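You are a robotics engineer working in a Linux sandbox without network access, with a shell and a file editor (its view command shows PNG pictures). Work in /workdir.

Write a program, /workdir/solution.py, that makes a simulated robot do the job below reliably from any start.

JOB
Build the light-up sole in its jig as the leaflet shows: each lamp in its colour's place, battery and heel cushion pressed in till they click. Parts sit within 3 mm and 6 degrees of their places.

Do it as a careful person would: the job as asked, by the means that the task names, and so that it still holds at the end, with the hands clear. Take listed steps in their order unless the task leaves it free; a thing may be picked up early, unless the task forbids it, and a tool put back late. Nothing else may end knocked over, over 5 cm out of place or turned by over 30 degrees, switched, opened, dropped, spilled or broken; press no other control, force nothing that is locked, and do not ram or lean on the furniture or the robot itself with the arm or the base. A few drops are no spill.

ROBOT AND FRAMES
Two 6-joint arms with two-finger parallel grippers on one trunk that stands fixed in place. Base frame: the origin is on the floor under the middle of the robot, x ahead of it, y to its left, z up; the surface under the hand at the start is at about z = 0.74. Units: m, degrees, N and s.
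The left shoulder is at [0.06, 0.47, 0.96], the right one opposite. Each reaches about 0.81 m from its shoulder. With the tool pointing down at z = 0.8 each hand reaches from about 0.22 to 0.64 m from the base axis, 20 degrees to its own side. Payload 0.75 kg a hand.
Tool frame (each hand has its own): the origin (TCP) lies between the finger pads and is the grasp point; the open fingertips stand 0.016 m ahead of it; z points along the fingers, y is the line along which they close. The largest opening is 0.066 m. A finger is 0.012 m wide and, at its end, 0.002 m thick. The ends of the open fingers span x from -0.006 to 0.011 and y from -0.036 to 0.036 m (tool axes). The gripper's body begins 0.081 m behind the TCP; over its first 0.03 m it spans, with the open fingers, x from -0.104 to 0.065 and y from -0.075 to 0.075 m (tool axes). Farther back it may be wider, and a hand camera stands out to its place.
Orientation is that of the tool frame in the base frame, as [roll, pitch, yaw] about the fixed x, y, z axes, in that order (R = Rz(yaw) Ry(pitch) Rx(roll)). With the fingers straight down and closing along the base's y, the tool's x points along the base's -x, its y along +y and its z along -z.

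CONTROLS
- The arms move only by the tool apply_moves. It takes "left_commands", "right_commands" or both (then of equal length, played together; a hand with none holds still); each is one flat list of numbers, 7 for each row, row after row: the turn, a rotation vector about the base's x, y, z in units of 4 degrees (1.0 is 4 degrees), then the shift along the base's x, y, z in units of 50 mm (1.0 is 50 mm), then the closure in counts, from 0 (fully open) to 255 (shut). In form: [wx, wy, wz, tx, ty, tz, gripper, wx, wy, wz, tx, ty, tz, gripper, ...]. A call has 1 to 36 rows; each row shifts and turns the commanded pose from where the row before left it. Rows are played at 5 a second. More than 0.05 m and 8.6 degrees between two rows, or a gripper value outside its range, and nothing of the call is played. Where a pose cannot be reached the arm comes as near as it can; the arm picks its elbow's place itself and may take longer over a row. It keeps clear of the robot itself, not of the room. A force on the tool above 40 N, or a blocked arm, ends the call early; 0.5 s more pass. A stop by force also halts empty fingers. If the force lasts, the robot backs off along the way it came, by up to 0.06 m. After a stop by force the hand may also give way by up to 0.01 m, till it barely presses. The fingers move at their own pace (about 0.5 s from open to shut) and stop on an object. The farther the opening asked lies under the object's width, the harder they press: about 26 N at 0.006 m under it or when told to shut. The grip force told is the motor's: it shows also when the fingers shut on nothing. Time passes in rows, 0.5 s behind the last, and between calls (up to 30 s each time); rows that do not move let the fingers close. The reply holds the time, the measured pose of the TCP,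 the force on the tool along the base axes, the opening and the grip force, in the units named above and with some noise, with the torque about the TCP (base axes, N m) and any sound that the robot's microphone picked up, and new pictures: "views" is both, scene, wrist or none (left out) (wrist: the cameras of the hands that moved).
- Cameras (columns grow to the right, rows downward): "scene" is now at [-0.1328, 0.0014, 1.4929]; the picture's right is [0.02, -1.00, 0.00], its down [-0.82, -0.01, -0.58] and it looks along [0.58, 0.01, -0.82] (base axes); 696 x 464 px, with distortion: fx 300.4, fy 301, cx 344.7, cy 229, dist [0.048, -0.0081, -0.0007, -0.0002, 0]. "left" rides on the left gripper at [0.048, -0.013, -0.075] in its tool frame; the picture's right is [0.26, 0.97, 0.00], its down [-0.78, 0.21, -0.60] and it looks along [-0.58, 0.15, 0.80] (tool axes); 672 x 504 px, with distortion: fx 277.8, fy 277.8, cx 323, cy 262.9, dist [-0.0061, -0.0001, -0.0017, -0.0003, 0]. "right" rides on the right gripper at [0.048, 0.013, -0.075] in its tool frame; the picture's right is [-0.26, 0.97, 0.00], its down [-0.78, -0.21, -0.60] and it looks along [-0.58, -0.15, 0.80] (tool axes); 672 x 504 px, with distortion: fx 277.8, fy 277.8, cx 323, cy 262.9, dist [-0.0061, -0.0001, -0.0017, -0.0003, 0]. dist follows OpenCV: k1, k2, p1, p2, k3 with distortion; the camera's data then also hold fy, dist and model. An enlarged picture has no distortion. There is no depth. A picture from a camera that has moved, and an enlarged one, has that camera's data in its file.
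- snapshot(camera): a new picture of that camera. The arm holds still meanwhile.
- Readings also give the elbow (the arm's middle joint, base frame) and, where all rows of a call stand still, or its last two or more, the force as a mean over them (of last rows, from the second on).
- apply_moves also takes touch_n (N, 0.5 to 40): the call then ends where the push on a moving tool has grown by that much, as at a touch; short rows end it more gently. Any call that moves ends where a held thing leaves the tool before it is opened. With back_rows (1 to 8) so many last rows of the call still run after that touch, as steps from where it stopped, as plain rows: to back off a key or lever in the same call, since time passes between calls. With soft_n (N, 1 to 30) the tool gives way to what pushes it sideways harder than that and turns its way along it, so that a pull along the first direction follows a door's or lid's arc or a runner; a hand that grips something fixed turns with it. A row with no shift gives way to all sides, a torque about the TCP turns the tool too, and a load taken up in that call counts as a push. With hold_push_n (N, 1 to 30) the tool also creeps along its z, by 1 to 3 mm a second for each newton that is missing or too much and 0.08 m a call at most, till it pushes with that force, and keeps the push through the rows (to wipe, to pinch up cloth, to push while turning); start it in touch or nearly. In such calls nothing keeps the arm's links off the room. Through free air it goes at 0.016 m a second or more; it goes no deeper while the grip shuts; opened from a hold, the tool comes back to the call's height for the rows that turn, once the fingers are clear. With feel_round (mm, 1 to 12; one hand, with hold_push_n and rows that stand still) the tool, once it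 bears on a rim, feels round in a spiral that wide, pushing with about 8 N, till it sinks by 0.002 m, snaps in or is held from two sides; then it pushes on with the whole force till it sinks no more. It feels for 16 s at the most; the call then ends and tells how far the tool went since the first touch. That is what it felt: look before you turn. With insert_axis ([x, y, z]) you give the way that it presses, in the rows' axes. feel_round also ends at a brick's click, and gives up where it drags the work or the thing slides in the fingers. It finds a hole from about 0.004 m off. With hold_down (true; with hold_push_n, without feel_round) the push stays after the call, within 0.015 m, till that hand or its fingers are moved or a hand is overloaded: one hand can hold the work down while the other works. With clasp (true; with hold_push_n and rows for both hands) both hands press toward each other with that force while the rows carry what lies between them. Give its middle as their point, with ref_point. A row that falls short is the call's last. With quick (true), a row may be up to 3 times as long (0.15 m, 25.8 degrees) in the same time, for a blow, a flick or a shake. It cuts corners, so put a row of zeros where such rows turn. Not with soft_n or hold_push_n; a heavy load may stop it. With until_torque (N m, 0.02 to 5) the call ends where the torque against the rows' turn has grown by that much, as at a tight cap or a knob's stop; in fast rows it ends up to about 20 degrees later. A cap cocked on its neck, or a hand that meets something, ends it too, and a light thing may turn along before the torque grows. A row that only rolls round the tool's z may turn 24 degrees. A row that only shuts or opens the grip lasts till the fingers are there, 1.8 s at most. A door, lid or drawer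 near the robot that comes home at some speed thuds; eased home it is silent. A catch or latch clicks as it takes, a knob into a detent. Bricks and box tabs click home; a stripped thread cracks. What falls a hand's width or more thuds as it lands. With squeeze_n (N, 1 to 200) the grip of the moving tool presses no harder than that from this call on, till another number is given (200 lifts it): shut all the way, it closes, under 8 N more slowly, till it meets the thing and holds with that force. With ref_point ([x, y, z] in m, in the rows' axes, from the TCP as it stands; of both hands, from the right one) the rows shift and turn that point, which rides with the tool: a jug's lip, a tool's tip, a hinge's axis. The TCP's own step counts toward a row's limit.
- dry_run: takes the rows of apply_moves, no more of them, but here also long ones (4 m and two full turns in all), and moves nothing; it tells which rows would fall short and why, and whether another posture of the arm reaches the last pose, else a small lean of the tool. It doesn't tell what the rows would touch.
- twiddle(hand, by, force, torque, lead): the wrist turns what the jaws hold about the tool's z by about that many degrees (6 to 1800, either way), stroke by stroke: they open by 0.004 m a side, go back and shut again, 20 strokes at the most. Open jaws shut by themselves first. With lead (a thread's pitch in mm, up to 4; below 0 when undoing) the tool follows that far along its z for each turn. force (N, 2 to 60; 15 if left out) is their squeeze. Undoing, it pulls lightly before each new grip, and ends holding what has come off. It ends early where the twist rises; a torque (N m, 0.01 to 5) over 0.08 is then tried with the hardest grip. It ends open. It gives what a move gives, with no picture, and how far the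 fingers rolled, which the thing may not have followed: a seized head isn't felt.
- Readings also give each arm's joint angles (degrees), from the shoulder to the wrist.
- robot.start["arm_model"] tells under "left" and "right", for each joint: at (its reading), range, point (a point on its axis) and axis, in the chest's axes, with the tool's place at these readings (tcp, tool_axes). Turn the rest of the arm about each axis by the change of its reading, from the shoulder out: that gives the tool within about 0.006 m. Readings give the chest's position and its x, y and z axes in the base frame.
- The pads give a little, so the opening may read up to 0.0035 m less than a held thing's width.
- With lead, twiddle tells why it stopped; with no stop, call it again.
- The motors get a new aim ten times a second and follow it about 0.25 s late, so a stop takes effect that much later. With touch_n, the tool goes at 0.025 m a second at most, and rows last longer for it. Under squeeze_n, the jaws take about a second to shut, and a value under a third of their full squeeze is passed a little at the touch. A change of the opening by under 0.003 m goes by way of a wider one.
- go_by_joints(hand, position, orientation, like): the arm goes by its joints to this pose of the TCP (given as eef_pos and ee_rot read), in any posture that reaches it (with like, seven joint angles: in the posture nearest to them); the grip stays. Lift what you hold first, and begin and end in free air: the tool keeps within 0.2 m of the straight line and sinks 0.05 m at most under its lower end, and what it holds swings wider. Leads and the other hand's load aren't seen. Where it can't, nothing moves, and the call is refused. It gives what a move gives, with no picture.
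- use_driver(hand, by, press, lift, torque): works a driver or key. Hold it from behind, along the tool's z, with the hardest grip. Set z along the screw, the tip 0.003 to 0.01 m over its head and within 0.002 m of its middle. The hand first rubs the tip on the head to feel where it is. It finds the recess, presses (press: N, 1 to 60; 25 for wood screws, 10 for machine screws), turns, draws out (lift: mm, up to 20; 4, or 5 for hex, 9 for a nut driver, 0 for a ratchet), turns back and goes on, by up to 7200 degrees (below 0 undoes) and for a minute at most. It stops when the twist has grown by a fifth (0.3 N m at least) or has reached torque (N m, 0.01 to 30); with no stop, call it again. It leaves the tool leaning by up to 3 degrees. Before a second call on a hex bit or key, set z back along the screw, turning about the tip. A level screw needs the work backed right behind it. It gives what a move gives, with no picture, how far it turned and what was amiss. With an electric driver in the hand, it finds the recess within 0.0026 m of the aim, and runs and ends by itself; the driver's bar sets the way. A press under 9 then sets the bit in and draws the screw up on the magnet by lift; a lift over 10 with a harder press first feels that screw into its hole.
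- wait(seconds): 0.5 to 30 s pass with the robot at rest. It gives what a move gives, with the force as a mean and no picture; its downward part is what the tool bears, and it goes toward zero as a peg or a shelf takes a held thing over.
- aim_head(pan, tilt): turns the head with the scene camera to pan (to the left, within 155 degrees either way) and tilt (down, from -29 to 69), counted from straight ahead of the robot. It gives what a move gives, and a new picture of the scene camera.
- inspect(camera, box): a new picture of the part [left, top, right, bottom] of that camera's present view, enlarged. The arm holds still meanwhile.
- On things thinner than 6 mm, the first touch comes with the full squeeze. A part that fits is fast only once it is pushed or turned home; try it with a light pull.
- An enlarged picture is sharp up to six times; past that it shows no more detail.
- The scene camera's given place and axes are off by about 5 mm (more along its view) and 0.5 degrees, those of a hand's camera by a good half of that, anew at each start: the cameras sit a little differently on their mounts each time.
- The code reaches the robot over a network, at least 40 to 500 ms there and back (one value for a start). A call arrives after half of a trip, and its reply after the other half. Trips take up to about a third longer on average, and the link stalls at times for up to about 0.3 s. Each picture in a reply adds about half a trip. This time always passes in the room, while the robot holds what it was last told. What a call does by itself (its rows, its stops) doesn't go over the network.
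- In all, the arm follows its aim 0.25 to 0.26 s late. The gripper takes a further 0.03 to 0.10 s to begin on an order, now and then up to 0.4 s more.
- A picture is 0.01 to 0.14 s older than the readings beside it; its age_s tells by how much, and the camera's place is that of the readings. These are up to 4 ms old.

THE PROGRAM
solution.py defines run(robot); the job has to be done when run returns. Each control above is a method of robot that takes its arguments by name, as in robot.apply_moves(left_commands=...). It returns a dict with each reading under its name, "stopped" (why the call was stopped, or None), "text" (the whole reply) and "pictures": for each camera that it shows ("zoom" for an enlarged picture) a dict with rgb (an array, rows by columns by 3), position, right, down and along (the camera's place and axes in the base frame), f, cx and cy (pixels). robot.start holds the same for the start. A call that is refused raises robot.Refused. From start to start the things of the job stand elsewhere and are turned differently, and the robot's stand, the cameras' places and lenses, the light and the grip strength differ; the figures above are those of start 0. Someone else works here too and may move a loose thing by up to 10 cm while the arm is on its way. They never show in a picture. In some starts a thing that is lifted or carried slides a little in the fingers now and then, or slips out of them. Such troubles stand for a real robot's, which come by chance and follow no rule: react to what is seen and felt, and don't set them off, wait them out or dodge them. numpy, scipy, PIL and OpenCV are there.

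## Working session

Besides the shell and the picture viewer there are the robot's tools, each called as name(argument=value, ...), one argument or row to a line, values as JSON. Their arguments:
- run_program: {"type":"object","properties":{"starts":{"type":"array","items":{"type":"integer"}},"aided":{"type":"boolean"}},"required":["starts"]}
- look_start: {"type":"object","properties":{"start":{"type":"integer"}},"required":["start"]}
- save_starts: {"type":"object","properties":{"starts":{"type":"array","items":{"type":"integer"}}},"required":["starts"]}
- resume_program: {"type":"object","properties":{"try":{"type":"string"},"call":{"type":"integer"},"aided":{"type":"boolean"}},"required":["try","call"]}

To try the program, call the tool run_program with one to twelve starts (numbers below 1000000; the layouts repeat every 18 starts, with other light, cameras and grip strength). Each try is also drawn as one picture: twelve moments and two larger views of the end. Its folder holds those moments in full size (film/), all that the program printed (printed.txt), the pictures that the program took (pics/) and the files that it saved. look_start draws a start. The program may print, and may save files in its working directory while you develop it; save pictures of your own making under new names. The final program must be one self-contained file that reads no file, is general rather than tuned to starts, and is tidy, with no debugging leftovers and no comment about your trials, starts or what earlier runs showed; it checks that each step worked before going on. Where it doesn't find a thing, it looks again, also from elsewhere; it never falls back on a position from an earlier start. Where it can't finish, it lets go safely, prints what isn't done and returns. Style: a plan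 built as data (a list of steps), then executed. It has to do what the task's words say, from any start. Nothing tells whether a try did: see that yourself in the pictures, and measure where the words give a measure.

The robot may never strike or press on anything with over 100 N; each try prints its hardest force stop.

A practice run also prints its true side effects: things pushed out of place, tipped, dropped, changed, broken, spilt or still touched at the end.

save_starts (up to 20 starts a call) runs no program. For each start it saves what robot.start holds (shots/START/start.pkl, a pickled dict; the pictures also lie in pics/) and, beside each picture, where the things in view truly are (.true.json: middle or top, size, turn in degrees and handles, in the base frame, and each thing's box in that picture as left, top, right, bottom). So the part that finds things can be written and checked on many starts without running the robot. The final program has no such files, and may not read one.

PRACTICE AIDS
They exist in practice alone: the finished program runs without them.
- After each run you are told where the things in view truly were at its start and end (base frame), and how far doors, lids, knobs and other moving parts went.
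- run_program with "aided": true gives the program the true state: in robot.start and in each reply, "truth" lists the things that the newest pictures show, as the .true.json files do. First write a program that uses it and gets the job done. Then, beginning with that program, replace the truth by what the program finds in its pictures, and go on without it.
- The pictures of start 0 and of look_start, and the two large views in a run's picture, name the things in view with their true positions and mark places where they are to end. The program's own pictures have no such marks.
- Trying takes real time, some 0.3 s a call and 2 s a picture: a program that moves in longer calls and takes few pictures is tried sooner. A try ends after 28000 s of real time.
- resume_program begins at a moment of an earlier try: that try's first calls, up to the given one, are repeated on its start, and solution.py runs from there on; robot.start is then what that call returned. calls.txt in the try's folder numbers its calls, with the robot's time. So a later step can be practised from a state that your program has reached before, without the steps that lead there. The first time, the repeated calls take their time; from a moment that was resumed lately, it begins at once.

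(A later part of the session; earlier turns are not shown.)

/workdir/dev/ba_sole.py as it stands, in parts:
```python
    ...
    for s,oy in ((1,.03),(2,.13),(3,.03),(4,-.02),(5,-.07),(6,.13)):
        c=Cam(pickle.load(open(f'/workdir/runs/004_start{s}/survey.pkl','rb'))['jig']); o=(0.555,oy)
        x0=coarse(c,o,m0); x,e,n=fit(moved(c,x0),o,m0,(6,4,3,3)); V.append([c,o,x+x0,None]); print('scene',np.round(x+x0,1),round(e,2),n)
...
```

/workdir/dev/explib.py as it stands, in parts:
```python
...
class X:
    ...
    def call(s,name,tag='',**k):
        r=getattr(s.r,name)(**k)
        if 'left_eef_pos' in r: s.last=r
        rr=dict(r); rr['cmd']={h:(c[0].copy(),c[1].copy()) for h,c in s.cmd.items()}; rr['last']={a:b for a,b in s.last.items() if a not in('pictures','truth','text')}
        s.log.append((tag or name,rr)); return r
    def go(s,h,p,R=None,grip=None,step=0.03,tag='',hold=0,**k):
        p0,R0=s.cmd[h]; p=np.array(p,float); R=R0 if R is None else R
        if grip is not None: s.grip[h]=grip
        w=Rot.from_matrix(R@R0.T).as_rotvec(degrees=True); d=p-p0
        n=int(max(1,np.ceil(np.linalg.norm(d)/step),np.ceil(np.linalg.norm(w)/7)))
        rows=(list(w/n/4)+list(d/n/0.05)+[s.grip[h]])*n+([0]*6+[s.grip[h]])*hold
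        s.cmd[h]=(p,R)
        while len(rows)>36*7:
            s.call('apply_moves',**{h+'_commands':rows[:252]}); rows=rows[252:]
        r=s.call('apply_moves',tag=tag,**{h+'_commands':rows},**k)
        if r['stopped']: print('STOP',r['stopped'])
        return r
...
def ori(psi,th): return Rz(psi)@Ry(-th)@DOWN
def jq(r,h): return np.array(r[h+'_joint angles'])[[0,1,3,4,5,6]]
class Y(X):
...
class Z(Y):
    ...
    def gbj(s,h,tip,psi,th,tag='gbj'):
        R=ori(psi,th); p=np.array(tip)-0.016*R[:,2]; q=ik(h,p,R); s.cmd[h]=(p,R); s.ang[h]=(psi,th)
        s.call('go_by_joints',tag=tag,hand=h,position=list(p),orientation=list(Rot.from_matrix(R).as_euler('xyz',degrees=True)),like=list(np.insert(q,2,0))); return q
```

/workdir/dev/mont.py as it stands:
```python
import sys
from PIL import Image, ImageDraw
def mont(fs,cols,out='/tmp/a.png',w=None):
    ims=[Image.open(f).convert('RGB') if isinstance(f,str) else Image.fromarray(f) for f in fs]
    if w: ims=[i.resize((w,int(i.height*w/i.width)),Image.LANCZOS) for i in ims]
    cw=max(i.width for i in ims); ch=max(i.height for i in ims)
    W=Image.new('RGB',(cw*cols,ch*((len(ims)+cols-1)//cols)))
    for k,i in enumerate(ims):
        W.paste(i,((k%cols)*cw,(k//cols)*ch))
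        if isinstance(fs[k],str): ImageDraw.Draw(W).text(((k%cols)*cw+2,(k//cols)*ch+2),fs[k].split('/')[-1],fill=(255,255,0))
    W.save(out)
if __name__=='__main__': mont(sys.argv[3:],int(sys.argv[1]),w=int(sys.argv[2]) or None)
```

View /tmp/a.png

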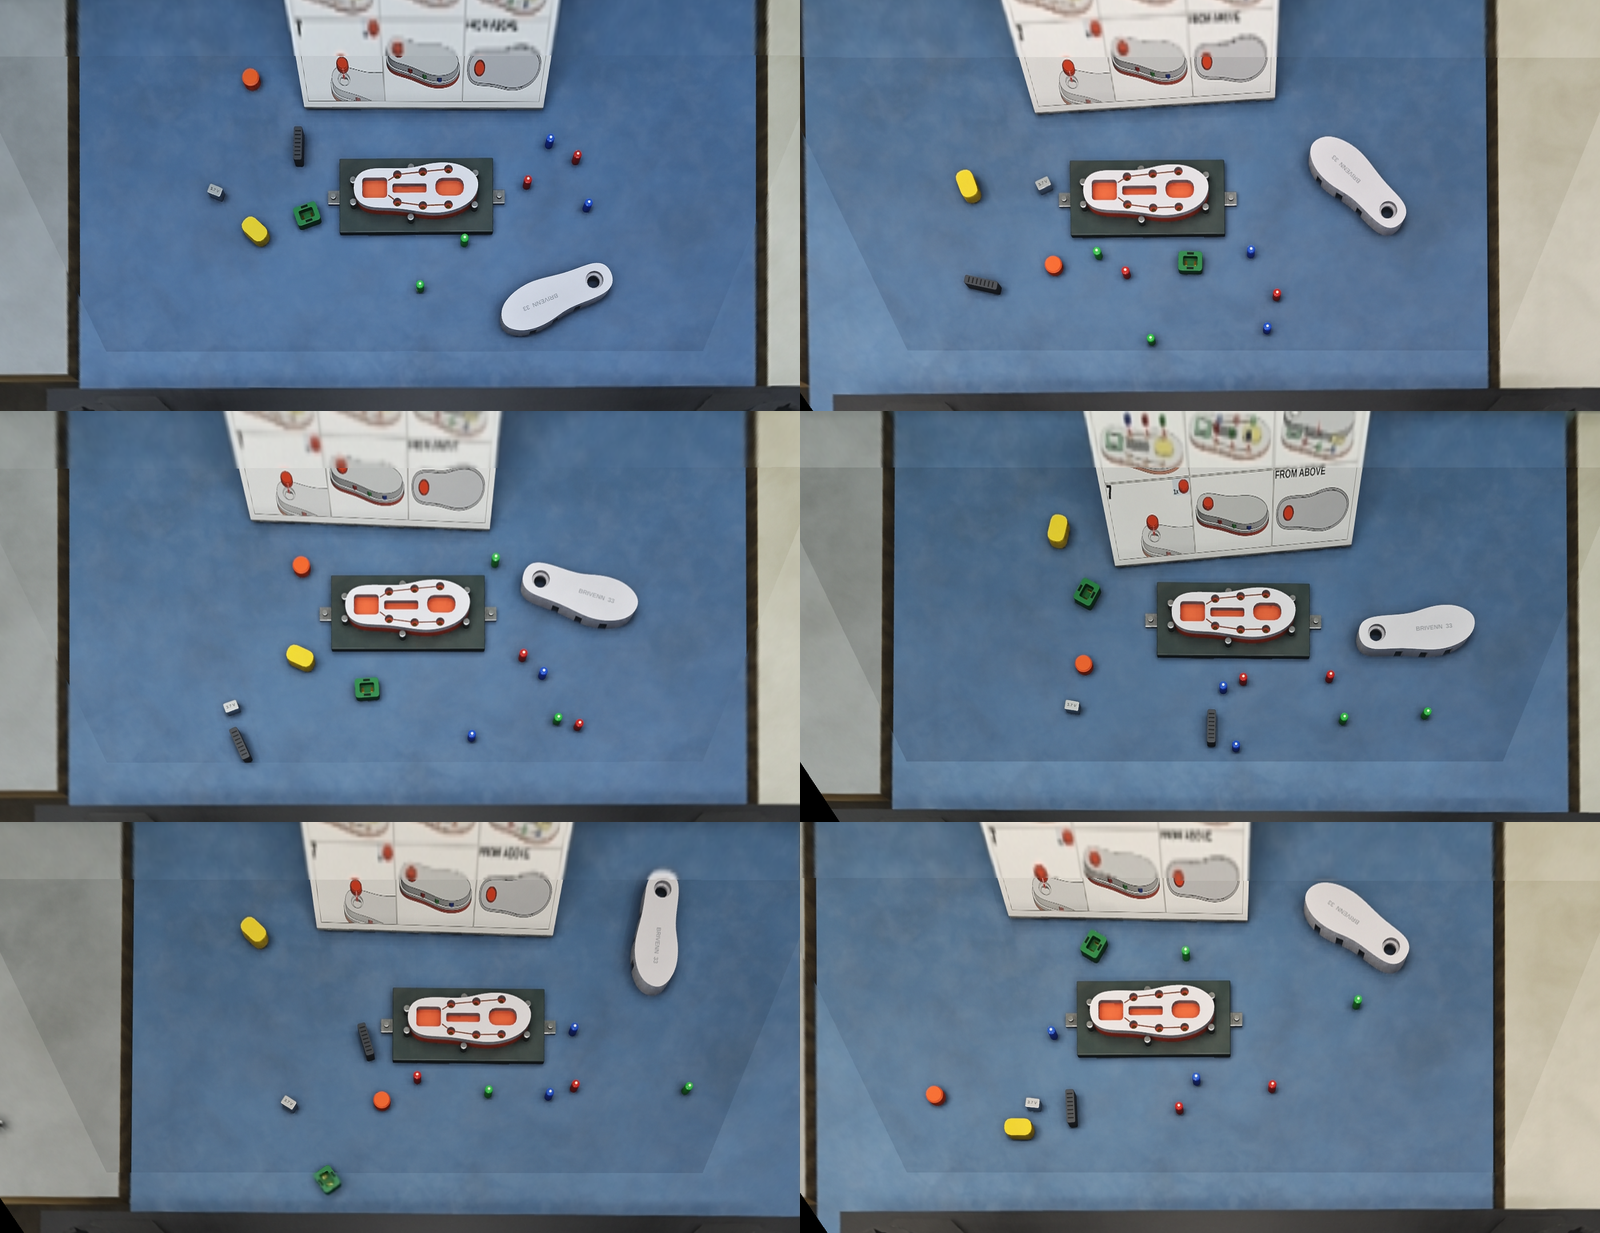

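```bash
cd /workdir; df -h . | tail -1; free -g | head -2
cat > src/10_geometry.py <<'E'
"""Builds the light-up sole in its jig.

The scene camera finds the jig and the loose parts. Each arm first learns its own joint errors by
looking at the outsole. Every step of PLAN then picks a part, measures it in the fingers against the
outsole, sets it in and checks by camera that it sits. Lengths are in mm, angles in degrees, and a
pose is a 4 x 4 matrix.
"""
import itertools
import math
from collections import namedtuple

import cv2
import numpy as np
from numpy.linalg import inv, norm
from scipy.interpolate import CubicSpline
from scipy.ndimage import gaussian_filter1d
from scipy.optimize import least_squares
from scipy.spatial.transform import Rotation


class Setback(Exception):
    """An attempt went wrong; looking again and trying anew may mend it."""


# ---------------------------------------------------------------------------------------- geometry

def turn(axis, degrees):
    i, j = {'x': (1, 2), 'y': (2, 0), 'z': (0, 1)}[axis]
    pose = np.eye(4)
    pose[i, i] = pose[j, j] = math.cos(math.radians(degrees))
    pose[j, i] = math.sin(math.radians(degrees))
    pose[i, j] = -pose[j, i]
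    return pose


def shift(x=0.0, y=0.0, z=0.0):
    pose = np.eye(4)
    pose[:3, 3] = x, y, z
    return pose


def nudge(change):
    """The pose made of a shift (first three numbers) and a rotation vector (last three)."""
    pose = shift(*change[:3])
    pose[:3, :3] = cv2.Rodrigues(np.radians(np.asarray(change[3:], float)))[0]
    return pose


def gap(start, end):
    """The shift and the rotation vector that lead from one pose to another, in the outer axes."""
    twist = Rotation.from_matrix(end[:3, :3] @ start[:3, :3].T).as_rotvec(degrees=True)
    return np.r_[end[:3, 3] - start[:3, 3], twist]


def put(pose, points):
    return np.asarray(points, float) @ pose[:3, :3].T + pose[:3, 3]


def yaw_of(pose):
    return math.degrees(math.atan2(pose[1, 0], pose[0, 0]))


def lean_of(pose):
    return math.degrees(math.acos(np.clip(pose[2, 2], -1, 1)))


def level(pose, z):
    """The pose set upright at the given height."""
    return shift(pose[0, 3], pose[1, 3], z) @ turn('z', yaw_of(pose))


def wrap(degrees, period=360):
    return (degrees + period / 2) % period - period / 2


def at_height(outline, z):
    return np.c_[outline, np.full(len(outline), float(z))]


def circle(diameter, corners=32):
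    angles = np.linspace(0, 2 * np.pi, corners, endpoint=False)
    return diameter / 2 * np.c_[np.cos(angles), np.sin(angles)]


def oblong(length, width, radius):
    """A rectangle whose corners are rounded off in three facets, anticlockwise."""
    angles = np.radians([90 * corner + 30 * facet for corner in range(4) for facet in range(4)])
    sides = np.repeat([(1, 1), (-1, 1), (-1, -1), (1, -1)], 4, axis=0)
    return sides * (length / 2 - radius, width / 2 - radius) + radius * np.c_[np.cos(angles), np.sin(angles)]


def smooth(knots, count=128):
    curve = CubicSpline(np.arange(len(knots) + 1), knots + knots[:1], bc_type='periodic')
    return curve(np.linspace(0, len(knots), count, endpoint=False))


def inset(outline, by):
    ahead = np.roll(outline, -1, axis=0) - np.roll(outline, 1, axis=0)
    return outline + by * ahead[:, ::-1] * (-1, 1) / norm(ahead, axis=1, keepdims=True)


def block(xs, ys, zs):
    return np.array(list(itertools.product(xs, ys, zs)), float)


def trace(corners, spacing, closed=True):
    """Evenly spaced points along a line of corners, and the line's direction at each."""
    corners = np.vstack([corners, corners[:1]]) if closed else np.asarray(corners, float)
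    legs = np.diff(corners, axis=0)
    lengths = np.maximum(norm(legs, axis=1), 1e-9)
    ends = np.cumsum(lengths)
    way = np.arange(spacing / 2, ends[-1], spacing)
    leg = np.searchsorted(ends, way)
    directions = legs[leg] / lengths[leg, None]
    return corners[leg + 1] - directions * (ends[leg] - way)[:, None], directions


def join(edges):
    return tuple(np.vstack(column) for column in zip(*edges))
E
cat > src/20_things.py <<'E'


# ------------------------------------------------------------------------- the things, and the plan

TABLE_Z = 740.0
SOLE_Z = 762.0  # the outsole's top face, which also carries the sole's axes: x to the toe, z up

OUTSOLE = smooth([
    (106.5, 0), (106.8, 8.8), (103.8, 17.9), (96.5, 26.9), (83.9, 35.2), (65.1, 41.4), (40.6, 43.0),
    (15.9, 39.5), (-3.7, 35.3), (-20.3, 33.6), (-38.4, 33.7), (-60.1, 34.0), (-82.3, 31.6), (-96.7, 25.0),
    (-103.3, 16.6), (-106.3, 8.2), (-107.0, 0), (-106.1, -8.2), (-102.9, -16.5), (-96.1, -24.8),
    (-81.7, -31.4), (-60.3, -34.1), (-39.7, -35.0), (-21.8, -36.7), (-3.7, -39.4), (17.3, -42.3),
    (40.5, -42.8), (61.6, -39.2), (78.5, -33.0), (90.9, -25.4), (99.1, -17.1), (104.0, -8.6)])
HEEL_HOLE = (-71.06, 0.42)


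class Kind:
    """A sort of part: an upright prism with a bevelled top edge, its origin in the middle of its foot.

    repeat is the turn after which it looks the same (0: round). grips lists where the jaws may take
    it, as (place along it, direction of the fingers, width); depth is how far down they reach.
    """

    def __init__(self, name, tint, outline, height, bevel, repeat, grips, depth):
        self.name, self.tint, self.outline, self.height = name, tint, outline, height
        self.repeat, self.grips, self.depth = repeat, grips, depth
        self.top = at_height(inset(outline, bevel), height)
        self.corners = np.vstack([at_height(outline, 0), at_height(outline, height - bevel), self.top])
        self.radius = norm(outline, axis=1).max()


def round_grips(diameter):
    return [(0, heading, diameter) for heading in range(0, 360, 10)]


def square_grips(length, width):
    return [(0, 0, width), (0, 180, width), (0, 90, length), (0, 270, length)]


MODULE = Kind('flasher module', 'green', oblong(42, 34, 5), 10, 0.6, 180, square_grips(42, 34), 5.5)
STIFFENER = Kind('stiffener', 'grey', oblong(58, 15, 3), 14, 0.6, 180, square_grips(58, 15), 7)
PAD = Kind('forefoot pad', 'yellow', oblong(48, 30, 12), 14, 1, 180, square_grips(48, 30), 7)
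BATTERY = Kind('battery', 'grey', oblong(24, 16, 2), 11, 0.6, 180, square_grips(24, 16), 5.5)
CUSHION = Kind('heel cushion', 'red', circle(30), 10, 2, 0, round_grips(30), 6)
RED, GREEN, BLUE = (Kind(f'{tint} lamp', tint, circle(14), 15, 2.5, 0, round_grips(14), 8)
                    for tint in ('red', 'green', 'blue'))
MIDSOLE = Kind('midsole', 'grey', inset(OUTSOLE, 5), 17, 1, 360,
               [(along, heading, 60) for along in (-30, -45, -60) for heading in (0, 180)], 11)

# seat: where the part's foot belongs, in the sole's axes. rim: the height of the opening that takes
# it. mouth: that opening's outline in the outsole. click: it is to be pressed in.
Step = namedtuple('Step', 'kind seat rim mouth click', defaults=(0, None, False))
LAMP_MOUTH = circle(14.5)
PLAN = [
    Step(MODULE, (-71.06, 0.42, -6), 0, oblong(42.7, 34.7, 5.4)),
    Step(STIFFENER, (-11.16, -0.55, -6), 0, oblong(58.7, 15.8, 3.4)),
    Step(PAD, (57.78, 1.46, -6), 0, oblong(48.8, 30.8, 12.4)),
    Step(BATTERY, (-71.06, 0.42, -3), 4, click=True),
    Step(BLUE, (-32.13, 22.61, -6), 0, LAMP_MOUTH),
    Step(RED, (11.83, 27.38, -6), 0, LAMP_MOUTH),
    Step(GREEN, (55.81, 31.67, -6), 0, LAMP_MOUTH),
    Step(RED, (-32.16, -24.61, -6), 0, LAMP_MOUTH),
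    Step(GREEN, (11.81, -30.68, -6), 0, LAMP_MOUTH),
    Step(BLUE, (55.78, -29.41, -6), 0, LAMP_MOUTH),
    Step(MIDSOLE, (0, 0, 0), 9),
    Step(CUSHION, (*HEEL_HOLE, 11), 17, click=True),
]

Part = namedtuple('Part', 'kind pose')
E
cat > src/30_arm.py <<'E'


# ---------------------------------------------------------------------------------------- the arms

UPPER_ARM, FOREARM, HAND, ELBOW_SET = 305.95, 299.86, 199.76, 11.236
JOINT_LOW = np.array([-170, -95, 18, -168, 12, -170])
JOINT_HIGH = np.array([170, 68.3, 165, 168, 120, 170])
FULL_OPENING = 66.0
TIP = np.array([2.5, 0, 16])  # the middle of the fingertips, in the tool's axes
TIP_HALF = 4.8


def tool_pointing(heading, tilt):
    """The tool with level jaws, its fingers leaning towards the heading and its camera on top."""
    return turn('z', heading) @ turn('y', -tilt) @ turn('x', 180)


def finger_section(opening, side, back):
    """The corners of a finger at some way back from its tip."""
    xs = TIP[0] - TIP_HALF - 0.36 * back, TIP[0] + TIP_HALF + 0.28 * back
    ys = side * (opening / 2 + 0.1 * back), side * (opening / 2 + 1.5 + 0.4 * back)
    return block(xs, ys, [TIP[2] - back])


def finger_bodies(opening):
    """Convex bodies that hold all that the hand's camera sees of the fingers."""
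    bodies = []
    for side in (-1, 1):
        bodies.append(np.vstack([finger_section(opening, side, back) for back in (0, 55)]))
        bodies.append(block((-30, 30), side * (opening / 2 + np.array([6, 60])), (-32, -58)))
    return bodies


GRIPPER_BODY = np.vstack([
    block(np.linspace(-28, 28, 5), np.linspace(-75, 75, 16), [-78]),
    block((40, 64), (-25, 0, 25), (-70, -100)),
    block((-50, -65, -80, -95), (-25, 0, 25), [-90]),
    block([-106], (-25, 0, 25), (-108, -140))])


def gripper_points(opening):
    backs = (0, 2, 4, 7, 10, 14, 18, 24, 32, 42, 54, 68)
    rings = [finger_section(opening, side, back) for side in (-1, 1) for back in backs]
    return np.vstack(rings + [(ring[:2] + ring[2:]) / 2 for ring in rings] + [GRIPPER_BODY])


class Link:
    """The robot, with its newest readings."""

    def __init__(self, robot):
        self.robot, self.readings = robot, robot.start

    def call(self, control, **arguments):
        reply = getattr(self.robot, control)(**arguments)
        if 'left_eef_pos' in reply:
            self.readings = reply
        return reply


class Arm:
    """One arm: its kinematics, corrected by what its camera has seen, and moves that allow for friction."""

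    def __init__(self, link, side):
        self.link, self.side = link, side
        self.sign = -1 if side == 'left' else 1
        self.shoulder = np.array([60, -470 * self.sign, 960.0])
        self.errors = np.zeros(15)  # of the six joints, of the shoulder's place, of the camera's mount
        self.sightings = []  # (joint readings, the camera's true pose)
        start = link.readings
        self.mount = inv(self.read_pose()) @ camera_pose(start['pictures'][side])
        self.mount_error_seen = None
        # How far each joint comes to rest from its aim, after turning down (row 0) or up (row 1).
        self.lag = np.array([[0.17, 2.6, 0.75, 0.2, 0.3, 0.2], [-0.14, 0.15, -0.3, -0.15, -0.1, -0.15]])
        self.joints = self.read_joints()
        self.aim = self.joints.copy()
        self.closure = 0.0
        self.in_step = False  # whether self.aim is just what the robot holds as its aim

    # ---- readings

    def reading(self, name):
        return np.array(self.link.readings[f'{self.side}_{name}'], float)

    @property
    def opening(self):
        return 1000 * float(self.reading('opening'))

    def read_pose(self):
        pose = shift(*1000 * self.reading('eef_pos'))
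        pose[:3, :3] = Rotation.from_euler('xyz', self.reading('ee_rot'), degrees=True).as_matrix()
        return pose

    def read_joints(self):
        """The joint angles, made finer with the help of the tool's pose."""
        joints = np.delete(self.reading('joint angles'), 2)
        weights = np.repeat([1 / 0.1, 1 / 0.04], 3)
        system = np.vstack([self.jacobian(joints) * weights[:, None], np.eye(6) / 0.03])
        misfit = np.r_[gap(self.chain(joints), self.read_pose()) * weights, np.zeros(6)]
        return joints + np.linalg.lstsq(system, misfit, rcond=None)[0]

    # ---- kinematics

    def chain(self, joints):
        waist, shoulder, elbow, roll, pitch, spin = joints
        return (shift(*self.shoulder) @ turn('z', self.sign * waist) @ turn('y', shoulder + ELBOW_SET)
                @ shift(z=UPPER_ARM) @ turn('y', elbow - ELBOW_SET) @ shift(z=FOREARM)
                @ turn('z', self.sign * roll) @ turn('y', pitch) @ shift(z=HAND) @ turn('z', self.sign * spin))

    def jacobian(self, joints):
        here = self.chain(joints)
        return np.array([gap(here, self.chain(joints + step)) for step in np.eye(6) / 100]).T * 100

    def tool(self, joints=None, errors=None):
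        """Where the tool truly is at these joint readings."""
        errors = self.errors if errors is None else errors
        return shift(*errors[6:9]) @ self.chain((self.joints if joints is None else joints) + errors[:6])

    def camera(self, joints=None, errors=None):
        errors = self.errors if errors is None else errors
        return self.tool(joints, errors) @ self.mount @ nudge(errors[9:])

    def solve(self, pose, slack=0.0):
        """The joint readings at which the tool truly has this pose, or None if it is out of reach."""
        x, y, z = pose[:3, 3] - HAND * pose[:3, 2] - self.shoulder - self.errors[6:9]
        reach = math.hypot(x, y, z)
        if not 100 < reach < UPPER_ARM + FOREARM:
            return None
        bend = math.degrees(math.acos((reach ** 2 - UPPER_ARM ** 2 - FOREARM ** 2) / (2 * UPPER_ARM * FOREARM)))
        rise = math.acos((reach ** 2 + UPPER_ARM ** 2 - FOREARM ** 2) / (2 * UPPER_ARM * reach))
        upper, waist = math.degrees(math.atan2(math.hypot(x, y), z) - rise), math.degrees(math.atan2(y, x))
        wrist = (turn('z', waist) @ turn('y', upper + bend)).T @ pose
        roll, spin = np.degrees([math.atan2(wrist[1, 2], wrist[0, 2]), math.atan2(wrist[2, 1], -wrist[2, 0])])
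        joints = np.array([self.sign * waist, upper - ELBOW_SET, bend + ELBOW_SET,
                           self.sign * roll, lean_of(wrist), self.sign * spin]) - self.errors[:6]
        joints[5] = wrap(joints[5])
        give = slack * np.array([1, 0.4, 1, 1, 1, 1])
        return joints if np.all((joints > JOINT_LOW - give) & (joints < JOINT_HIGH + give)) else None

    def must_solve(self, pose):
        joints = self.solve(pose, slack=3.5)
        if joints is None:
            raise Setback(f'the {self.side} arm cannot reach that far')
        return joints

    def calibrate(self):
        """Fits the arm's errors to all sightings of the outsole."""
        spread = np.repeat([4, 8, 3, 0.3], [6, 3, 3, 3])

        def misfit(errors):
            rows = [gap(self.camera(joints, errors), seen) / np.repeat([0.4, 0.15], 3)
                    for joints, seen in self.sightings]
            return np.concatenate(rows + [errors / spread])

        fit = least_squares(misfit, self.errors, loss='soft_l1', f_scale=2)
        self.errors = fit.x
        return fit.fun[:-15].reshape(-1, 6)

    # ---- moves

    def send(self, aims, **options):
        """Plays joint aims as rows, split up where they lie too far apart."""
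        rows, start = [], self.aim
        for aim in aims:
            change = gap(self.chain(start), self.chain(aim))
            pieces = int(max(norm(change[:3]) / 46, norm(change[3:]) / 8)) + 1
            rows += [start + (aim - start) * (k + 1) / pieces for k in range(pieces)]
            start = aim
        for first in range(0, len(rows), 36):
            commands = []
            for aim in rows[first:first + 36]:
                change = gap(self.chain(self.aim), self.chain(aim))
                commands += [*change[3:] / 4, *change[:3] / 50, self.closure]
                self.aim = aim
            reply = self.link.call('apply_moves', **{f'{self.side}_commands': list(map(float, commands))}, **options)
            self.joints = self.read_joints()
            if reply['stopped']:
                self.aim, self.in_step = self.joints.copy(), False
                break
        return reply

    def follow(self, path, **options):
        """Takes the joints along a path, leading each by its lag, and leaves them free of strain."""
        here, lag, aims = self.joints, self.lag.mean(axis=0), []
        ways = np.zeros(6, int)
        for joints in path:
            moving = np.abs(joints - here) > 0.004
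            ways = np.where(moving, np.sign(joints - here), ways).astype(int)
            lag = np.where(ways == 0, lag, self.lag[(ways > 0).astype(int), range(6)])
            aims.append(joints - lag)
            here = joints
        reply = self.send(aims + [aims[-1]] * 2 + [here - self.lag.mean(axis=0)], **options)
        if reply['stopped']:
            raise Setback(f'the {self.side} arm was stopped: {reply["stopped"]}')
        for joint in np.flatnonzero(ways):
            miss = np.clip(self.joints[joint] - here[joint], -0.6, 0.6)
            self.lag[int(ways[joint] > 0), joint] += miss * (0.8 if joint < 3 else 0.4)
        return reply

    def glide(self, pose, pace=20.0, **options):
        """Moves the tool in a straight line, by at most pace a row."""
        start, goal = self.tool(), self.must_solve(pose)
        change = gap(start, pose)
        rows = int(max(norm(change[:3]) / pace, norm(change[3:]) / 6)) + 1
        path = []
        for share in np.arange(1, rows) / rows:
            between = self.joints + share * (goal - self.joints)
            astray = start[:3, 3] + share * change[:3] - self.tool(between)[:3, 3]
            between[:3] += np.linalg.solve(self.jacobian(between + self.errors[:6])[:3, :3], astray)
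            path.append(between)
        return self.follow(path + [goal], **options)

    def settle(self, pose, within=0.3, height=1.0, tries=6):
        """Steers the fingertips to where they are at this pose, with as few joints as it takes."""
        for attempt in range(tries + 1):
            tool = self.tool()
            miss = np.r_[put(pose, TIP) - put(tool, TIP), gap(tool, pose)[3:]]
            askew = norm(miss[3:]) > 0.7
            if attempt == tries or (norm(miss[:2]) < within and abs(miss[2]) < height and not askew):
                return miss
            goal = self.must_solve(pose if askew else shift(*miss[:3]) @ tool)
            if not askew:
                slopes = np.array([put(self.tool(self.joints + step), TIP) - put(tool, TIP)
                                   for step in np.eye(6)[:3] / 100]).T * 100
                goal = self.joints + np.r_[np.linalg.solve(slopes, miss[:3]), np.zeros(3)]
            self.follow([goal])

    def set_jaws(self, opening, **options):
        self.closure = float(np.clip(255 * (1 - opening / FULL_OPENING), 0, 255))
        return self.send([self.aim] * 3, **options)

    def get_in_step(self):
        """Tells the robot an aim outright, so that rows count from a known pose. Needs free air."""
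        self.aim = self.joints - self.lag.mean(axis=0)
        pose = self.chain(self.aim)
        self.link.call('go_by_joints', hand=self.side, position=list(pose[:3, 3] / 1000),
                       orientation=list(Rotation.from_matrix(pose[:3, :3]).as_euler('xyz', degrees=True)),
                       like=list(np.insert(self.aim, 2, 0)))
        self.joints, self.in_step = self.read_joints(), True

    # ---- the hand's camera

    def look(self, at=None):
        """A picture from the hand, enlarged on the given points if there are any."""
        picture = self.link.robot.start['pictures'][self.side]
        if at is None:
            picture = self.link.call('snapshot', camera=self.side)['pictures'][self.side]
        else:
            box = View(picture, self.camera()).box_round(at)
            picture = self.link.call('inspect', camera=self.side, box=box)['pictures']['zoom']
        view = View(picture, self.camera())
        view.hide([put(self.tool(), body) for body in finger_bodies(self.opening)])
        return view
E
python3 - <<'E'
import pickle,numpy as np
from scipy.spatial.transform import Rotation as Rot
np.set_printoptions(precision=4,suppress=True,linewidth=200)
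for h in ('left','right'):
    M=[]
    for s in range(18):
        st=pickle.load(open(f'/workdir/shots/{s}/start.pkl','rb')); p=st['pictures'][h]
        R=Rot.from_euler('xyz',st[h+'_ee_rot'],degrees=True).as_matrix(); C=np.array([p['right'],p['down'],p['along']]).T
        M.append(np.r_[R.T@(np.array(p['position'])-st[h+'_eef_pos'])*1e3,Rot.from_matrix(R.T@C).as_euler('xyz',degrees=True),p['f'],p['cx'],p['cy']])
    M=np.array(M); print(h,M.mean(0),M.std(0))
print([round(pickle.load(open(f'/workdir/shots/{s}/start.pkl','rb'))['pictures']['scene']['f']) for s in range(18)])
for s in range(18):
    st=pickle.load(open(f'/workdir/shots/{s}/start.pkl','rb')); print(st['left_eef_pos'],st['right_eef_pos'],st['left_ee_rot'],st['chest position'],st['pictures']['scene']['position'])
E
```

```text
/dev/vda        252G  1.6G   80G   2% /
               total        used        free      shared  buff/cache   available
Mem:               3           0           3           0           0           3
left [ 48.2715 -12.8724 -75.2432 -36.6249   0.0132  75.1667 277.8    323.     262.9   ] [0.1646 0.2194 0.1658 0.0392 0.0452 0.0618 0.     0.     0.    ]
right [ 48.6852  12.2808 -74.957  -36.6107   0.0122 104.8302 277.8    323.     262.9   ] [0.6067 0.9066 0.1749 0.0625 0.0538 0.0531 0.     0.     0.    ]
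[300, 291, 341, 299, 365, 350, 354, 335, 336, 334, 260, 277, 310, 265, 280, 282, 266, 306]
[0.35, 0.0543, 0.9581] [0.3417, -0.2414, 1.0413] [179.3, -0.4, 179.9] [0.0001, -0.0001, 0.96] [-0.1328  0.0014  1.4929]
[0.3482, 0.062, 0.9947] [0.307, -0.1766, 1.0848] [179.3, -0.5, 179.9] [-0.0, 0.0, 0.9601] [-0.122  -0.0094  1.5096]
[0.2784, 0.0828, 1.0567] [0.3612, -0.2093, 1.0028] [179.3, -0.3, 179.9] [-0.0, 0.0001, 0.96] [-0.1428  0.0188  1.485 ]
[0.3518, 0.0418, 1.0081] [0.4034, -0.2902, 1.0097] [179.2, -0.5, 179.9] [-0.0001, -0.0, 0.9599] [-0.1211  0.0012  1.5103]
[0.2682, 0.1115, 1.0728] [0.3721, -0.1917, 1.0152] [179.5, -0.3, 180.0] [-0.0, 0.0, 0.96] [-0.1253 -0.0079  1.5036]
[0.3419, 0.0932, 1.0174] [0.3746, -0.2806, 1.0882] [179.4, -0.4, 179.9] [-0.0001, 0.0, 0.9601] [-0.1266 -0.0088  1.5018]
[0.3212, 0.1504, 1.0575] [0.2856, -0.0519, 1.0829] [179.4, -0.4, -180.0] [0.0, -0.0002, 0.9599] [-0.127   0.0087  1.5011]
[0.273, 0.098, 1.0564] [0.3272, -0.1351, 1.0447] [179.4, -0.3, 179.9] [-0.0001, -0.0, 0.96] [-0.1263  0.0119  1.5027]
[0.3773, 0.1806, 0.9974] [0.3298, -0.1281, 0.9882] [179.6, -0.4, 180.0] [0.0, -0.0001, 0.9601] [-0.1355 -0.0108  1.4905]
[0.2698, 0.1063, 1.0783] [0.3245, -0.1427, 1.0017] [179.4, -0.4, 179.9] [-0.0001, -0.0, 0.9601] [-0.1332  0.017   1.4946]
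[0.3513, 0.0386, 0.9568] [0.4465, -0.3395, 1.0188] [179.2, -0.6, 179.9] [-0.0001, -0.0, 0.96] [-0.1471 -0.0284  1.4844]
[0.2754, 0.0915, 1.0597] [0.4836, -0.3544, 0.9942] [179.3, -0.3, 179.9] [0.0, 0.0, 0.9602] [-0.1288  0.0188  1.5011]
[0.3511, 0.0443, 0.9569] [0.4317, -0.3443, 1.0496] [179.3, -0.5, 179.9] [0.0001, 0.0002, 0.96] [-0.1345 -0.0052  1.4911]
[0.3099, 0.1723, 1.0547] [0.3322, -0.1215, 1.028] [179.4, -0.4, 179.9] [-0.0001, -0.0, 0.96] [-0.1358  0.0003  1.4894]
[0.27, 0.1048, 1.0675] [0.3779, -0.1796, 0.9958] [179.4, -0.4, 179.9] [0.0001, 0.0, 0.96] [-0.1253  0.0263  1.5102]
[0.3065, 0.1775, 1.0684] [0.343, -0.0863, 1.0218] [179.5, -0.4, 179.9] [-0.0, -0.0001, 0.9599] [-0.1297  0.0352  1.5085]
[0.3926, 0.2457, 1.0488] [0.3312, -0.1254, 1.0388] [179.6, -0.5, 179.9] [-0.0002, 0.0001, 0.9599] [-0.1247  0.0147  1.5062]
[0.3245, 0.1423, 1.0237] [0.2779, -0.0832, 1.0626] [179.4, -0.4, -180.0] [-0.0002, 0.0, 0.96] [-0.1239  0.0023  1.5054]
```

```bash
cd /workdir; cat > src/40_vision.py <<'E'


# ------------------------------------------------------------------------------------------ seeing

def camera_pose(picture):
    pose = shift(*1000 * np.array(picture['position']))
    axes = np.array([picture[axis] for axis in ('right', 'down', 'along')]).T
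    pose[:3, :3] = Rotation.from_matrix(axes).as_matrix()
    return pose


def sample(image, pixels, outside=None):
    border = dict(borderMode=cv2.BORDER_REPLICATE) if outside is None else dict(borderValue=outside)
    return cv2.remap(image, np.asarray(pixels, np.float32), None, cv2.INTER_LINEAR, **border)


def fill(image, outline, value=1):
    cv2.fillPoly(image, [np.round(np.asarray(outline) * 16).astype(np.int32)], value, shift=4)


def hull(points):
    return cv2.convexHull(np.asarray(points, np.float32))[:, 0]


class View:
    """A picture, with the pose of its camera and a note of what is hidden in it."""

    def __init__(self, picture, pose):
        self.rgb, self.pose = np.asarray(picture['rgb'], np.float32), pose
        self.focal = np.array([picture['f'], picture.get('fy', picture['f'])])
        self.centre = np.array([picture['cx'], picture['cy']])
        self.bend = picture.get('dist', np.zeros(5))
        self.size = np.array(self.rgb.shape[1::-1])
        self.clear = np.ones(self.rgb.shape[:2], np.float32)
        self.tints = {}

    def pixels(self, points):
        local = put(inv(self.pose), points)
        x, y = np.moveaxis(np.clip(local[..., :2] / np.maximum(local[..., 2:], 1), -4, 4), -1, 0)
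        k1, k2, p1, p2, _ = self.bend
        square = np.minimum(x * x + y * y, 3)
        swell = 1 + square * (k1 + square * k2)
        bent = np.stack([x * swell + 2 * p1 * x * y + p2 * (square + 2 * x * x),
                         y * swell + 2 * p2 * x * y + p1 * (square + 2 * y * y)], axis=-1)
        return self.centre + self.focal * bent

    def cast(self, points, z):
        """Where points appear on the level plane at this height."""
        eye = self.pose[:3, 3]
        rays = np.asarray(points) - eye
        return (eye + rays * (z - eye[2]) / np.minimum(rays[..., 2:], -1))[..., :2]

    def grain(self, point):
        """The size of a pixel at a point."""
        return put(inv(self.pose), point)[2] / self.focal[0]

    def box_round(self, points):
        pixels = self.pixels(points)
        low, high = pixels.min(axis=0), pixels.max(axis=0)
        size = self.size * np.clip(((high - low) / self.size).max(), 1 / 6, 0.99)
        corner = np.clip((low + high - size) / 2, 0, self.size - size)
        return [int(value) for value in (*corner, *corner + size)]

    def hide(self, bodies, margin=1.2):
        for body in bodies:
            outline = hull(self.pixels(body))
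            fill(self.clear, outline, 0)
            width = int(np.clip(2 * margin / self.grain(body[0]), 1, 60))
            cv2.polylines(self.clear, [np.round(outline).astype(np.int32)], True, 0, width)

    def sees(self, points):
        return sample(self.clear, self.pixels(points)[None], outside=0)[0] > 0.99

    def tint(self, name):
        """How much each pixel looks like the named colour, from 0 to 1."""
        if not self.tints:
            red, green, blue = np.moveaxis(cv2.GaussianBlur(self.rgb, (0, 0), 0.7), -1, 0)
            low, high = np.minimum(np.minimum(red, green), blue), np.maximum(np.maximum(red, green), blue)
            value = high + 8
            blueness, strength = (blue - np.maximum(red, green)) / value, (high - low) / value
            table = (blueness > 0.1) & (blueness < 0.42) & (green > red) & (high > 60)
            usual = [np.median(image[table]) if table.mean() > 0.08 else default
                     for image, default in ((blueness, 0.25), (strength, 0.42), (high, 130))]
            self.tints = {name: np.clip(image, 0, 1) for name, image in {
                'red': (red - np.maximum(green, blue)) / value / 0.4 - 0.3,
                'green': (green - np.maximum(red, blue)) / value / 0.22 - 0.2,
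                'blue': (blueness - usual[0]) / 0.24 - 0.15,
                'yellow': (np.minimum(red, green) - blue) / value / 0.4 - 0.25,
                'grey': 1.8 - 2.2 * strength / usual[1],
                'table': table * 1.0,
                'white': low / np.percentile(low, 99.5)}.items()}
            self.tints['light'] = high / usual[2]
        return self.tints[name]


class Chart:
    """A level patch of ground, seen from straight above."""

    def __init__(self, low, high, z, step=1.0):
        self.low, self.z, self.step = np.array(low, float), z, step
        self.shape = tuple(np.ceil((np.array(high) - self.low) / step).astype(int)[::-1])

    def cells(self, points):
        return (np.asarray(points)[..., :2] - self.low) / self.step

    def points(self, cells):
        return self.low + self.step * np.asarray(cells)

    def of(self, view, *images):
        cells = np.stack(np.meshgrid(np.arange(self.shape[1]), np.arange(self.shape[0])), axis=-1)
        ground = np.dstack([self.points(cells), np.full(self.shape, self.z)])
        pixels = view.pixels(ground)
        return [sample(image.astype(np.float32), pixels, outside=0) for image in images]

    def drawing(self, *outlines):
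        image = np.zeros(self.shape, np.uint8)
        for outline in outlines:
            fill(image, self.cells(outline))
        return image


def edge_offsets(view, channel, pixels, normals, reach):
    """How far along each normal the channel drops from inside to outside, and by how much."""
    steps = np.arange(-reach - 4, reach + 4.01, 0.5)
    lines = pixels[:, None] + steps[:, None] * normals[:, None]
    sideways = normals[:, None, ::-1] * (1, -1)

    def slopes(image):
        profiles = sum(sample(image, lines + k * sideways) for k in (-1, 0, 1)) / 3
        return gaussian_filter1d(profiles, 2, axis=1, order=1, mode='nearest')

    drop = -5 * slopes(channel)
    found = 8 + (drop * np.exp(-0.5 * (steps / reach) ** 2))[:, 8:-8].argmax(axis=1)
    rows = np.arange(len(found))
    change = norm(slopes(view.rgb), axis=2)
    peak = found - 3 + change[rows[:, None], found[:, None] + np.arange(-3, 4)].argmax(axis=1)
    before, at, after = (change[rows, peak + k] for k in (-1, 0, 1))
    fine = 0.25 * np.clip((before - after) / np.minimum(before - 2 * at + after, -1e-9), -2, 2)
    return steps[peak] + fine, drop[rows, found]


Fit = namedtuple('Fit', 'pose share count')  # the share of the edge points in view that agree, and their number


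def fit_edges(view, channel, edges, guess, spread, reach):
    """Moves a pose until its model edges lie on the picture's edges.

    edges(pose) gives points and directions in the model's axes, with the channel high on their left.
    spread tells how far the guess may be off in each of its own six freedoms; reach, in the picture.
    """
    change, grain = np.zeros(6), view.grain(guess[:3, 3])
    agree, inside = np.zeros(0, bool), 0
    for width in np.geomspace(max(reach / grain, 3), 2.5, 6):
        pose = guess @ nudge(change)
        points, directions = edges(pose)
        shown = view.sees(put(pose, points))
        points, directions, inside = points[shown], directions[shown], shown.sum()
        if inside < 6:
            return Fit(pose, 0, 0)
        pixels = view.pixels(put(pose, points))
        ahead = view.pixels(put(pose, points + 0.01 * directions)) - pixels
        normals = ahead[:, ::-1] * (-1, 1) / np.maximum(norm(ahead, axis=1, keepdims=True), 1e-12)
        offsets, drops = edge_offsets(view, channel, pixels, normals, round(width * 2) / 2)
        strong = drops > 0.08
        slopes = np.array([((view.pixels(put(guess @ nudge(change + step), points)) - pixels) * normals).sum(axis=1)
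                           for step in np.eye(6) / 100]).T * 100
        noise, move = max(0.2 / grain, 0.4), np.zeros(6)
        for tolerance in np.geomspace(width, max(width / 6, noise / 2), 6):
            weights = strong / (1 + ((offsets - slopes @ move) / tolerance) ** 2) ** 2 / noise ** 2
            prior = 1 / np.array(spread, float) ** 2
            move = np.linalg.solve(slopes.T @ (slopes * weights[:, None]) + np.diag(prior),
                                   slopes.T @ (weights * offsets) - prior * change)
        change = change + move
        agree = strong & (np.abs(offsets - slopes @ move) < max(0.3 / grain, 0.8))
    return Fit(guess @ nudge(change), agree.sum() / inside, agree.sum())


def outline_edges(outline, z, hole=False, spacing=1.5):
    points, directions = trace(at_height(outline, z), spacing)
    return points, -directions if hole else directions


def sole_edges(steps):
    """The edges of the outsole's top face, with the mouths of these steps."""
    mouths = [outline_edges(step.mouth + step.seat[:2], 0, hole=True) for step in steps if step.mouth is not None]
    return join([outline_edges(OUTSOLE, 0)] + mouths)


def match_sole(view, around, reach, yaws, scales=(1,)):
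    """The outsole's rough pose, from its white face and three pockets."""
    chart = Chart(around[:2, 3] - reach - 125, around[:2, 3] + reach + 125, SOLE_Z, step=2.0)
    white, = chart.of(view, view.tint('white'))
    stencil, best = Chart((-125, -125), (125, 125), 0, step=2.0), (-1, around)
    for yaw, scale in itertools.product(yaws, scales):
        spin = turn('z', yaw_of(around) + yaw)
        outlines = [OUTSOLE] + [step.mouth + step.seat[:2] for step in PLAN[:3]]
        face, *pockets = (scale * put(spin, at_height(outline, 0)) for outline in outlines)
        pattern = (stencil.drawing(face) - stencil.drawing(*pockets)).astype(np.float32)
        near = cv2.dilate(stencil.drawing(face), np.ones((13, 13), np.uint8))
        pattern = (pattern - pattern[near > 0].mean()) * near
        _, score, _, corner = cv2.minMaxLoc(cv2.matchTemplate(white, pattern / norm(pattern), cv2.TM_CCORR))
        if score > best[0]:
            eye = view.pose[:3, 3]
            middle = np.r_[chart.points(corner) + 125, SOLE_Z]
            best = score, shift(*eye + (middle - eye) / scale) @ spin
    return best[1]


def fit_sole(view, guess, steps, spread, reach):
    edges = sole_edges(steps)
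    return fit_edges(view, view.tint('white'), lambda pose: edges, guess, spread, reach)


def part_edges(view, kind, pose):
    """The edges by which a part is measured: its outline as this view has it, or that of its top."""
    if kind is MIDSOLE:
        return join([outline_edges(kind.top[:, :2], kind.height),
                     outline_edges(circle(30.6) + HEEL_HOLE, kind.height, hole=True)])
    if kind is BATTERY:
        return outline_edges(inset(kind.outline, 0.2), kind.height)
    rim = cv2.convexHull(view.pixels(put(pose, kind.corners)).astype(np.float32), clockwise=True, returnPoints=False)
    return trace(kind.corners[rim[:, 0]], 1.0)


def fit_part(view, kind, guess, spread, reach):
    channel = view.tint('white' if kind in (MIDSOLE, BATTERY) else kind.tint)
    return fit_edges(view, channel, lambda pose: part_edges(view, kind, pose), guess, spread, reach)


def shadow(view, chart, kind, pose):
    """The area that a part covers in a chart."""
    if kind is MIDSOLE:
        image = chart.drawing(*(view.cast(put(pose, at_height(kind.outline, z)), chart.z) for z in (0, 8, kind.height)))
        return image - chart.drawing(view.cast(put(pose, at_height(circle(22) + HEEL_HOLE, 12)), chart.z)) * image
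    corners = kind.top if kind is BATTERY else kind.corners
    return chart.drawing(hull(view.cast(put(pose, corners), chart.z)))


def explain(view, chart, blob, kinds):
    """The part on the table that best accounts for a blob, and how well (from 0 to 1)."""
    middle = np.argwhere(blob).mean(axis=0)[::-1]
    best = 0, None
    for kind in kinds:
        for yaw in range(0, max(kind.repeat, 1), 6):
            pose = shift(*chart.points(middle), TABLE_Z) @ turn('z', yaw)
            cover = shadow(view, chart, kind, pose)
            if not 0.4 < cover.sum() / blob.sum() < 2.5:
                break
            pose = shift(*(middle - np.argwhere(cover).mean(axis=0)[::-1]) * chart.step) @ pose
            cover = shadow(view, chart, kind, pose)
            score = (cover & blob).sum() / (cover | blob).sum()
            if score > best[0]:
                best = score, Part(kind, pose)
    return best


def find_parts(view, chart, jig, sole):
    """The loose parts that lie whole within a chart of this view."""
    kinds = list(dict.fromkeys(step.kind for step in PLAN))
    tints = list(dict.fromkeys(kind.tint for kind in kinds))
    clear, *images = chart.of(view, view.clear, *map(view.tint, tints))
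    unseen = cv2.dilate(np.pad(clear[1:-1, 1:-1] < 0.99, 1, constant_values=True).astype(np.uint8), np.ones((3, 3)))
    parts = []
    for tint, image in zip(tints, images):
        taken = chart.drawing(*(hull(view.cast(body, chart.z)) for body in (jig if tint == 'grey' else sole)))
        mask = ((image > 0.5) & (taken == 0)).astype(np.uint8)
        width = int((5 if tint == 'grey' else 2) / chart.step) | 1
        mask = cv2.morphologyEx(mask, cv2.MORPH_OPEN, cv2.getStructuringElement(cv2.MORPH_ELLIPSE, (width, width)))
        for border in cv2.findContours(mask, cv2.RETR_EXTERNAL, cv2.CHAIN_APPROX_NONE)[0]:
            area = cv2.contourArea(border) * chart.step ** 2
            if not 60 < area < 22000 or unseen[border[:, 0, 1], border[:, 0, 0]].mean() > 0.25:
                continue
            outline = chart.points(border[:, 0])
            room = 15 + 0.3 * math.sqrt(area)
            patch = Chart(outline.min(axis=0) - room, outline.max(axis=0) + room, chart.z, chart.step)
            blob = patch.drawing(outline if area > 6000 else hull(outline))
            if area > 6000:
                blob &= patch.of(view, view.tint('light'))[0] > 0.45
            score, part = explain(view, patch, blob, [kind for kind in kinds if kind.tint == tint])
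            if score > 0.55:
                parts.append((score, part))
    return parts
E
cat > dev/build.py <<'E'
"""Concatenate src into solution.py; with arguments, append dev files."""
import sys, glob
def text(extra=()):
    return ''.join(open(f).read() for f in sorted(glob.glob('/workdir/src/*.py')))+''.join('\n\n'+open(f).read() for f in extra)
if __name__=='__main__':
    t=text(sys.argv[1:]); open('/workdir/solution.py','w').write(t); compile(t,'solution.py','exec'); print(t.count('\n'),'lines')
E
cat > dev/lib.py <<'E'
import sys; sys.path.insert(0,'/workdir/dev')
import build, pickle, json, glob, time
from mont import mont
open('/tmp/sol_lib.py','w').write(build.text())
exec(compile(build.text(),'/tmp/sol_lib.py','exec'))
np.set_printoptions(precision=2,suppress=True,linewidth=200)
def draw(view,items,gamma=1):
    im=np.ascontiguousarray((255*(view.rgb/255)**gamma).astype(np.uint8))
    im[view.clear<0.5]=(im[view.clear<0.5]*0.8+np.array([30,0,30])).astype(np.uint8)
    for pts,col in items:
        for u,v in view.pixels(pts): cv2.circle(im,(int(u*16),int(v*16)),14,col,-1,cv2.LINE_AA,4)
    return im
E
cat > dev/t1.py <<'E'
from lib import *
ims=[]
for s in range(1,7):
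    d=pickle.load(open(f'/workdir/runs/004_start{s}/survey.pkl','rb'))
    cam=camera_pose(d['scene']); v=View(d['scene'],cam); t=time.time()
    g=match_sole(v,shift(530,0,SOLE_Z)@turn('z',-90),np.array([150,350]),range(-20,21,5))
    z=View(d['jig'],cam); g=match_sole(z,g,np.array([15,15]),range(-4,5,2))
    f=fit_sole(z,g,PLAN,(15,15,10,1,1,3),4); sole=level(f.pose,SOLE_Z); cam=sole@inv(f.pose)@cam
    tr=d['truth']; o=[x for x in tr if x['name']=='outsole'][0]['centre']; T=shift(o[0]*1e3,o[1]*1e3,SOLE_Z)@turn('z',-90)@inv(sole)
    print(s,f.pose[:3,3],round(yaw_of(f.pose),2),round(lean_of(f.pose),2),round(f.share,2),f.count,round(time.time()-t,2))
    jig=[put(sole,block((-138,138),(-74,74),(-22,-12))),put(sole,block((-160,160),(-16,16),(-22,-8)))]
    so=[put(sole,np.vstack([at_height(inset(OUTSOLE,-2),z) for z in(-14,0)]))]
    P=[]
    for p in d['tiles']:
        v=View(p,cam); P+=find_parts(v,Chart((200,sole[1,3]-590),(880,sole[1,3]+590),748,1.0),jig,so)
    print(' time',round(time.time()-t,2))
    for sc,p in P:
        w=T@p.pose; x=min(tr,key=lambda x:norm(np.array(x['centre'][:2])*1e3-w[:2,3]))
        print('   ',p.kind.name,round(sc,2),'|',x['name'],w[:2,3]-np.array(x['centre'][:2])*1e3,round(wrap(yaw_of(w)-x['yaw'],p.kind.repeat)) if p.kind.repeat else '') if s<3 or sc<0.75 or norm(w[:2,3]-np.array(x['centre'][:2])*1e3)>4 else 0
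    print('  missing',[x['name'] for x in tr if not any(norm((T@p.pose)[:2,3]-np.array(x['centre'][:2])*1e3)<10 for _,p in P)])
E
cd dev; python3 t1.py
```

```text
Traceback (most recent call last):
  File "/workdir/dev/t1.py", line 9, in <module>
    tr=d['truth']; o=[x for x in tr if x['name']=='outsole'][0]['centre']; T=shift(o[0]*1e3,o[1]*1e3,SOLE_Z)@turn('z',-90)@inv(sole)
                     ~~~~~~~~~~~~~~~~~~~~~~~~~~~~~~~~~~~~~~~^^^
IndexError: list index out of range
```

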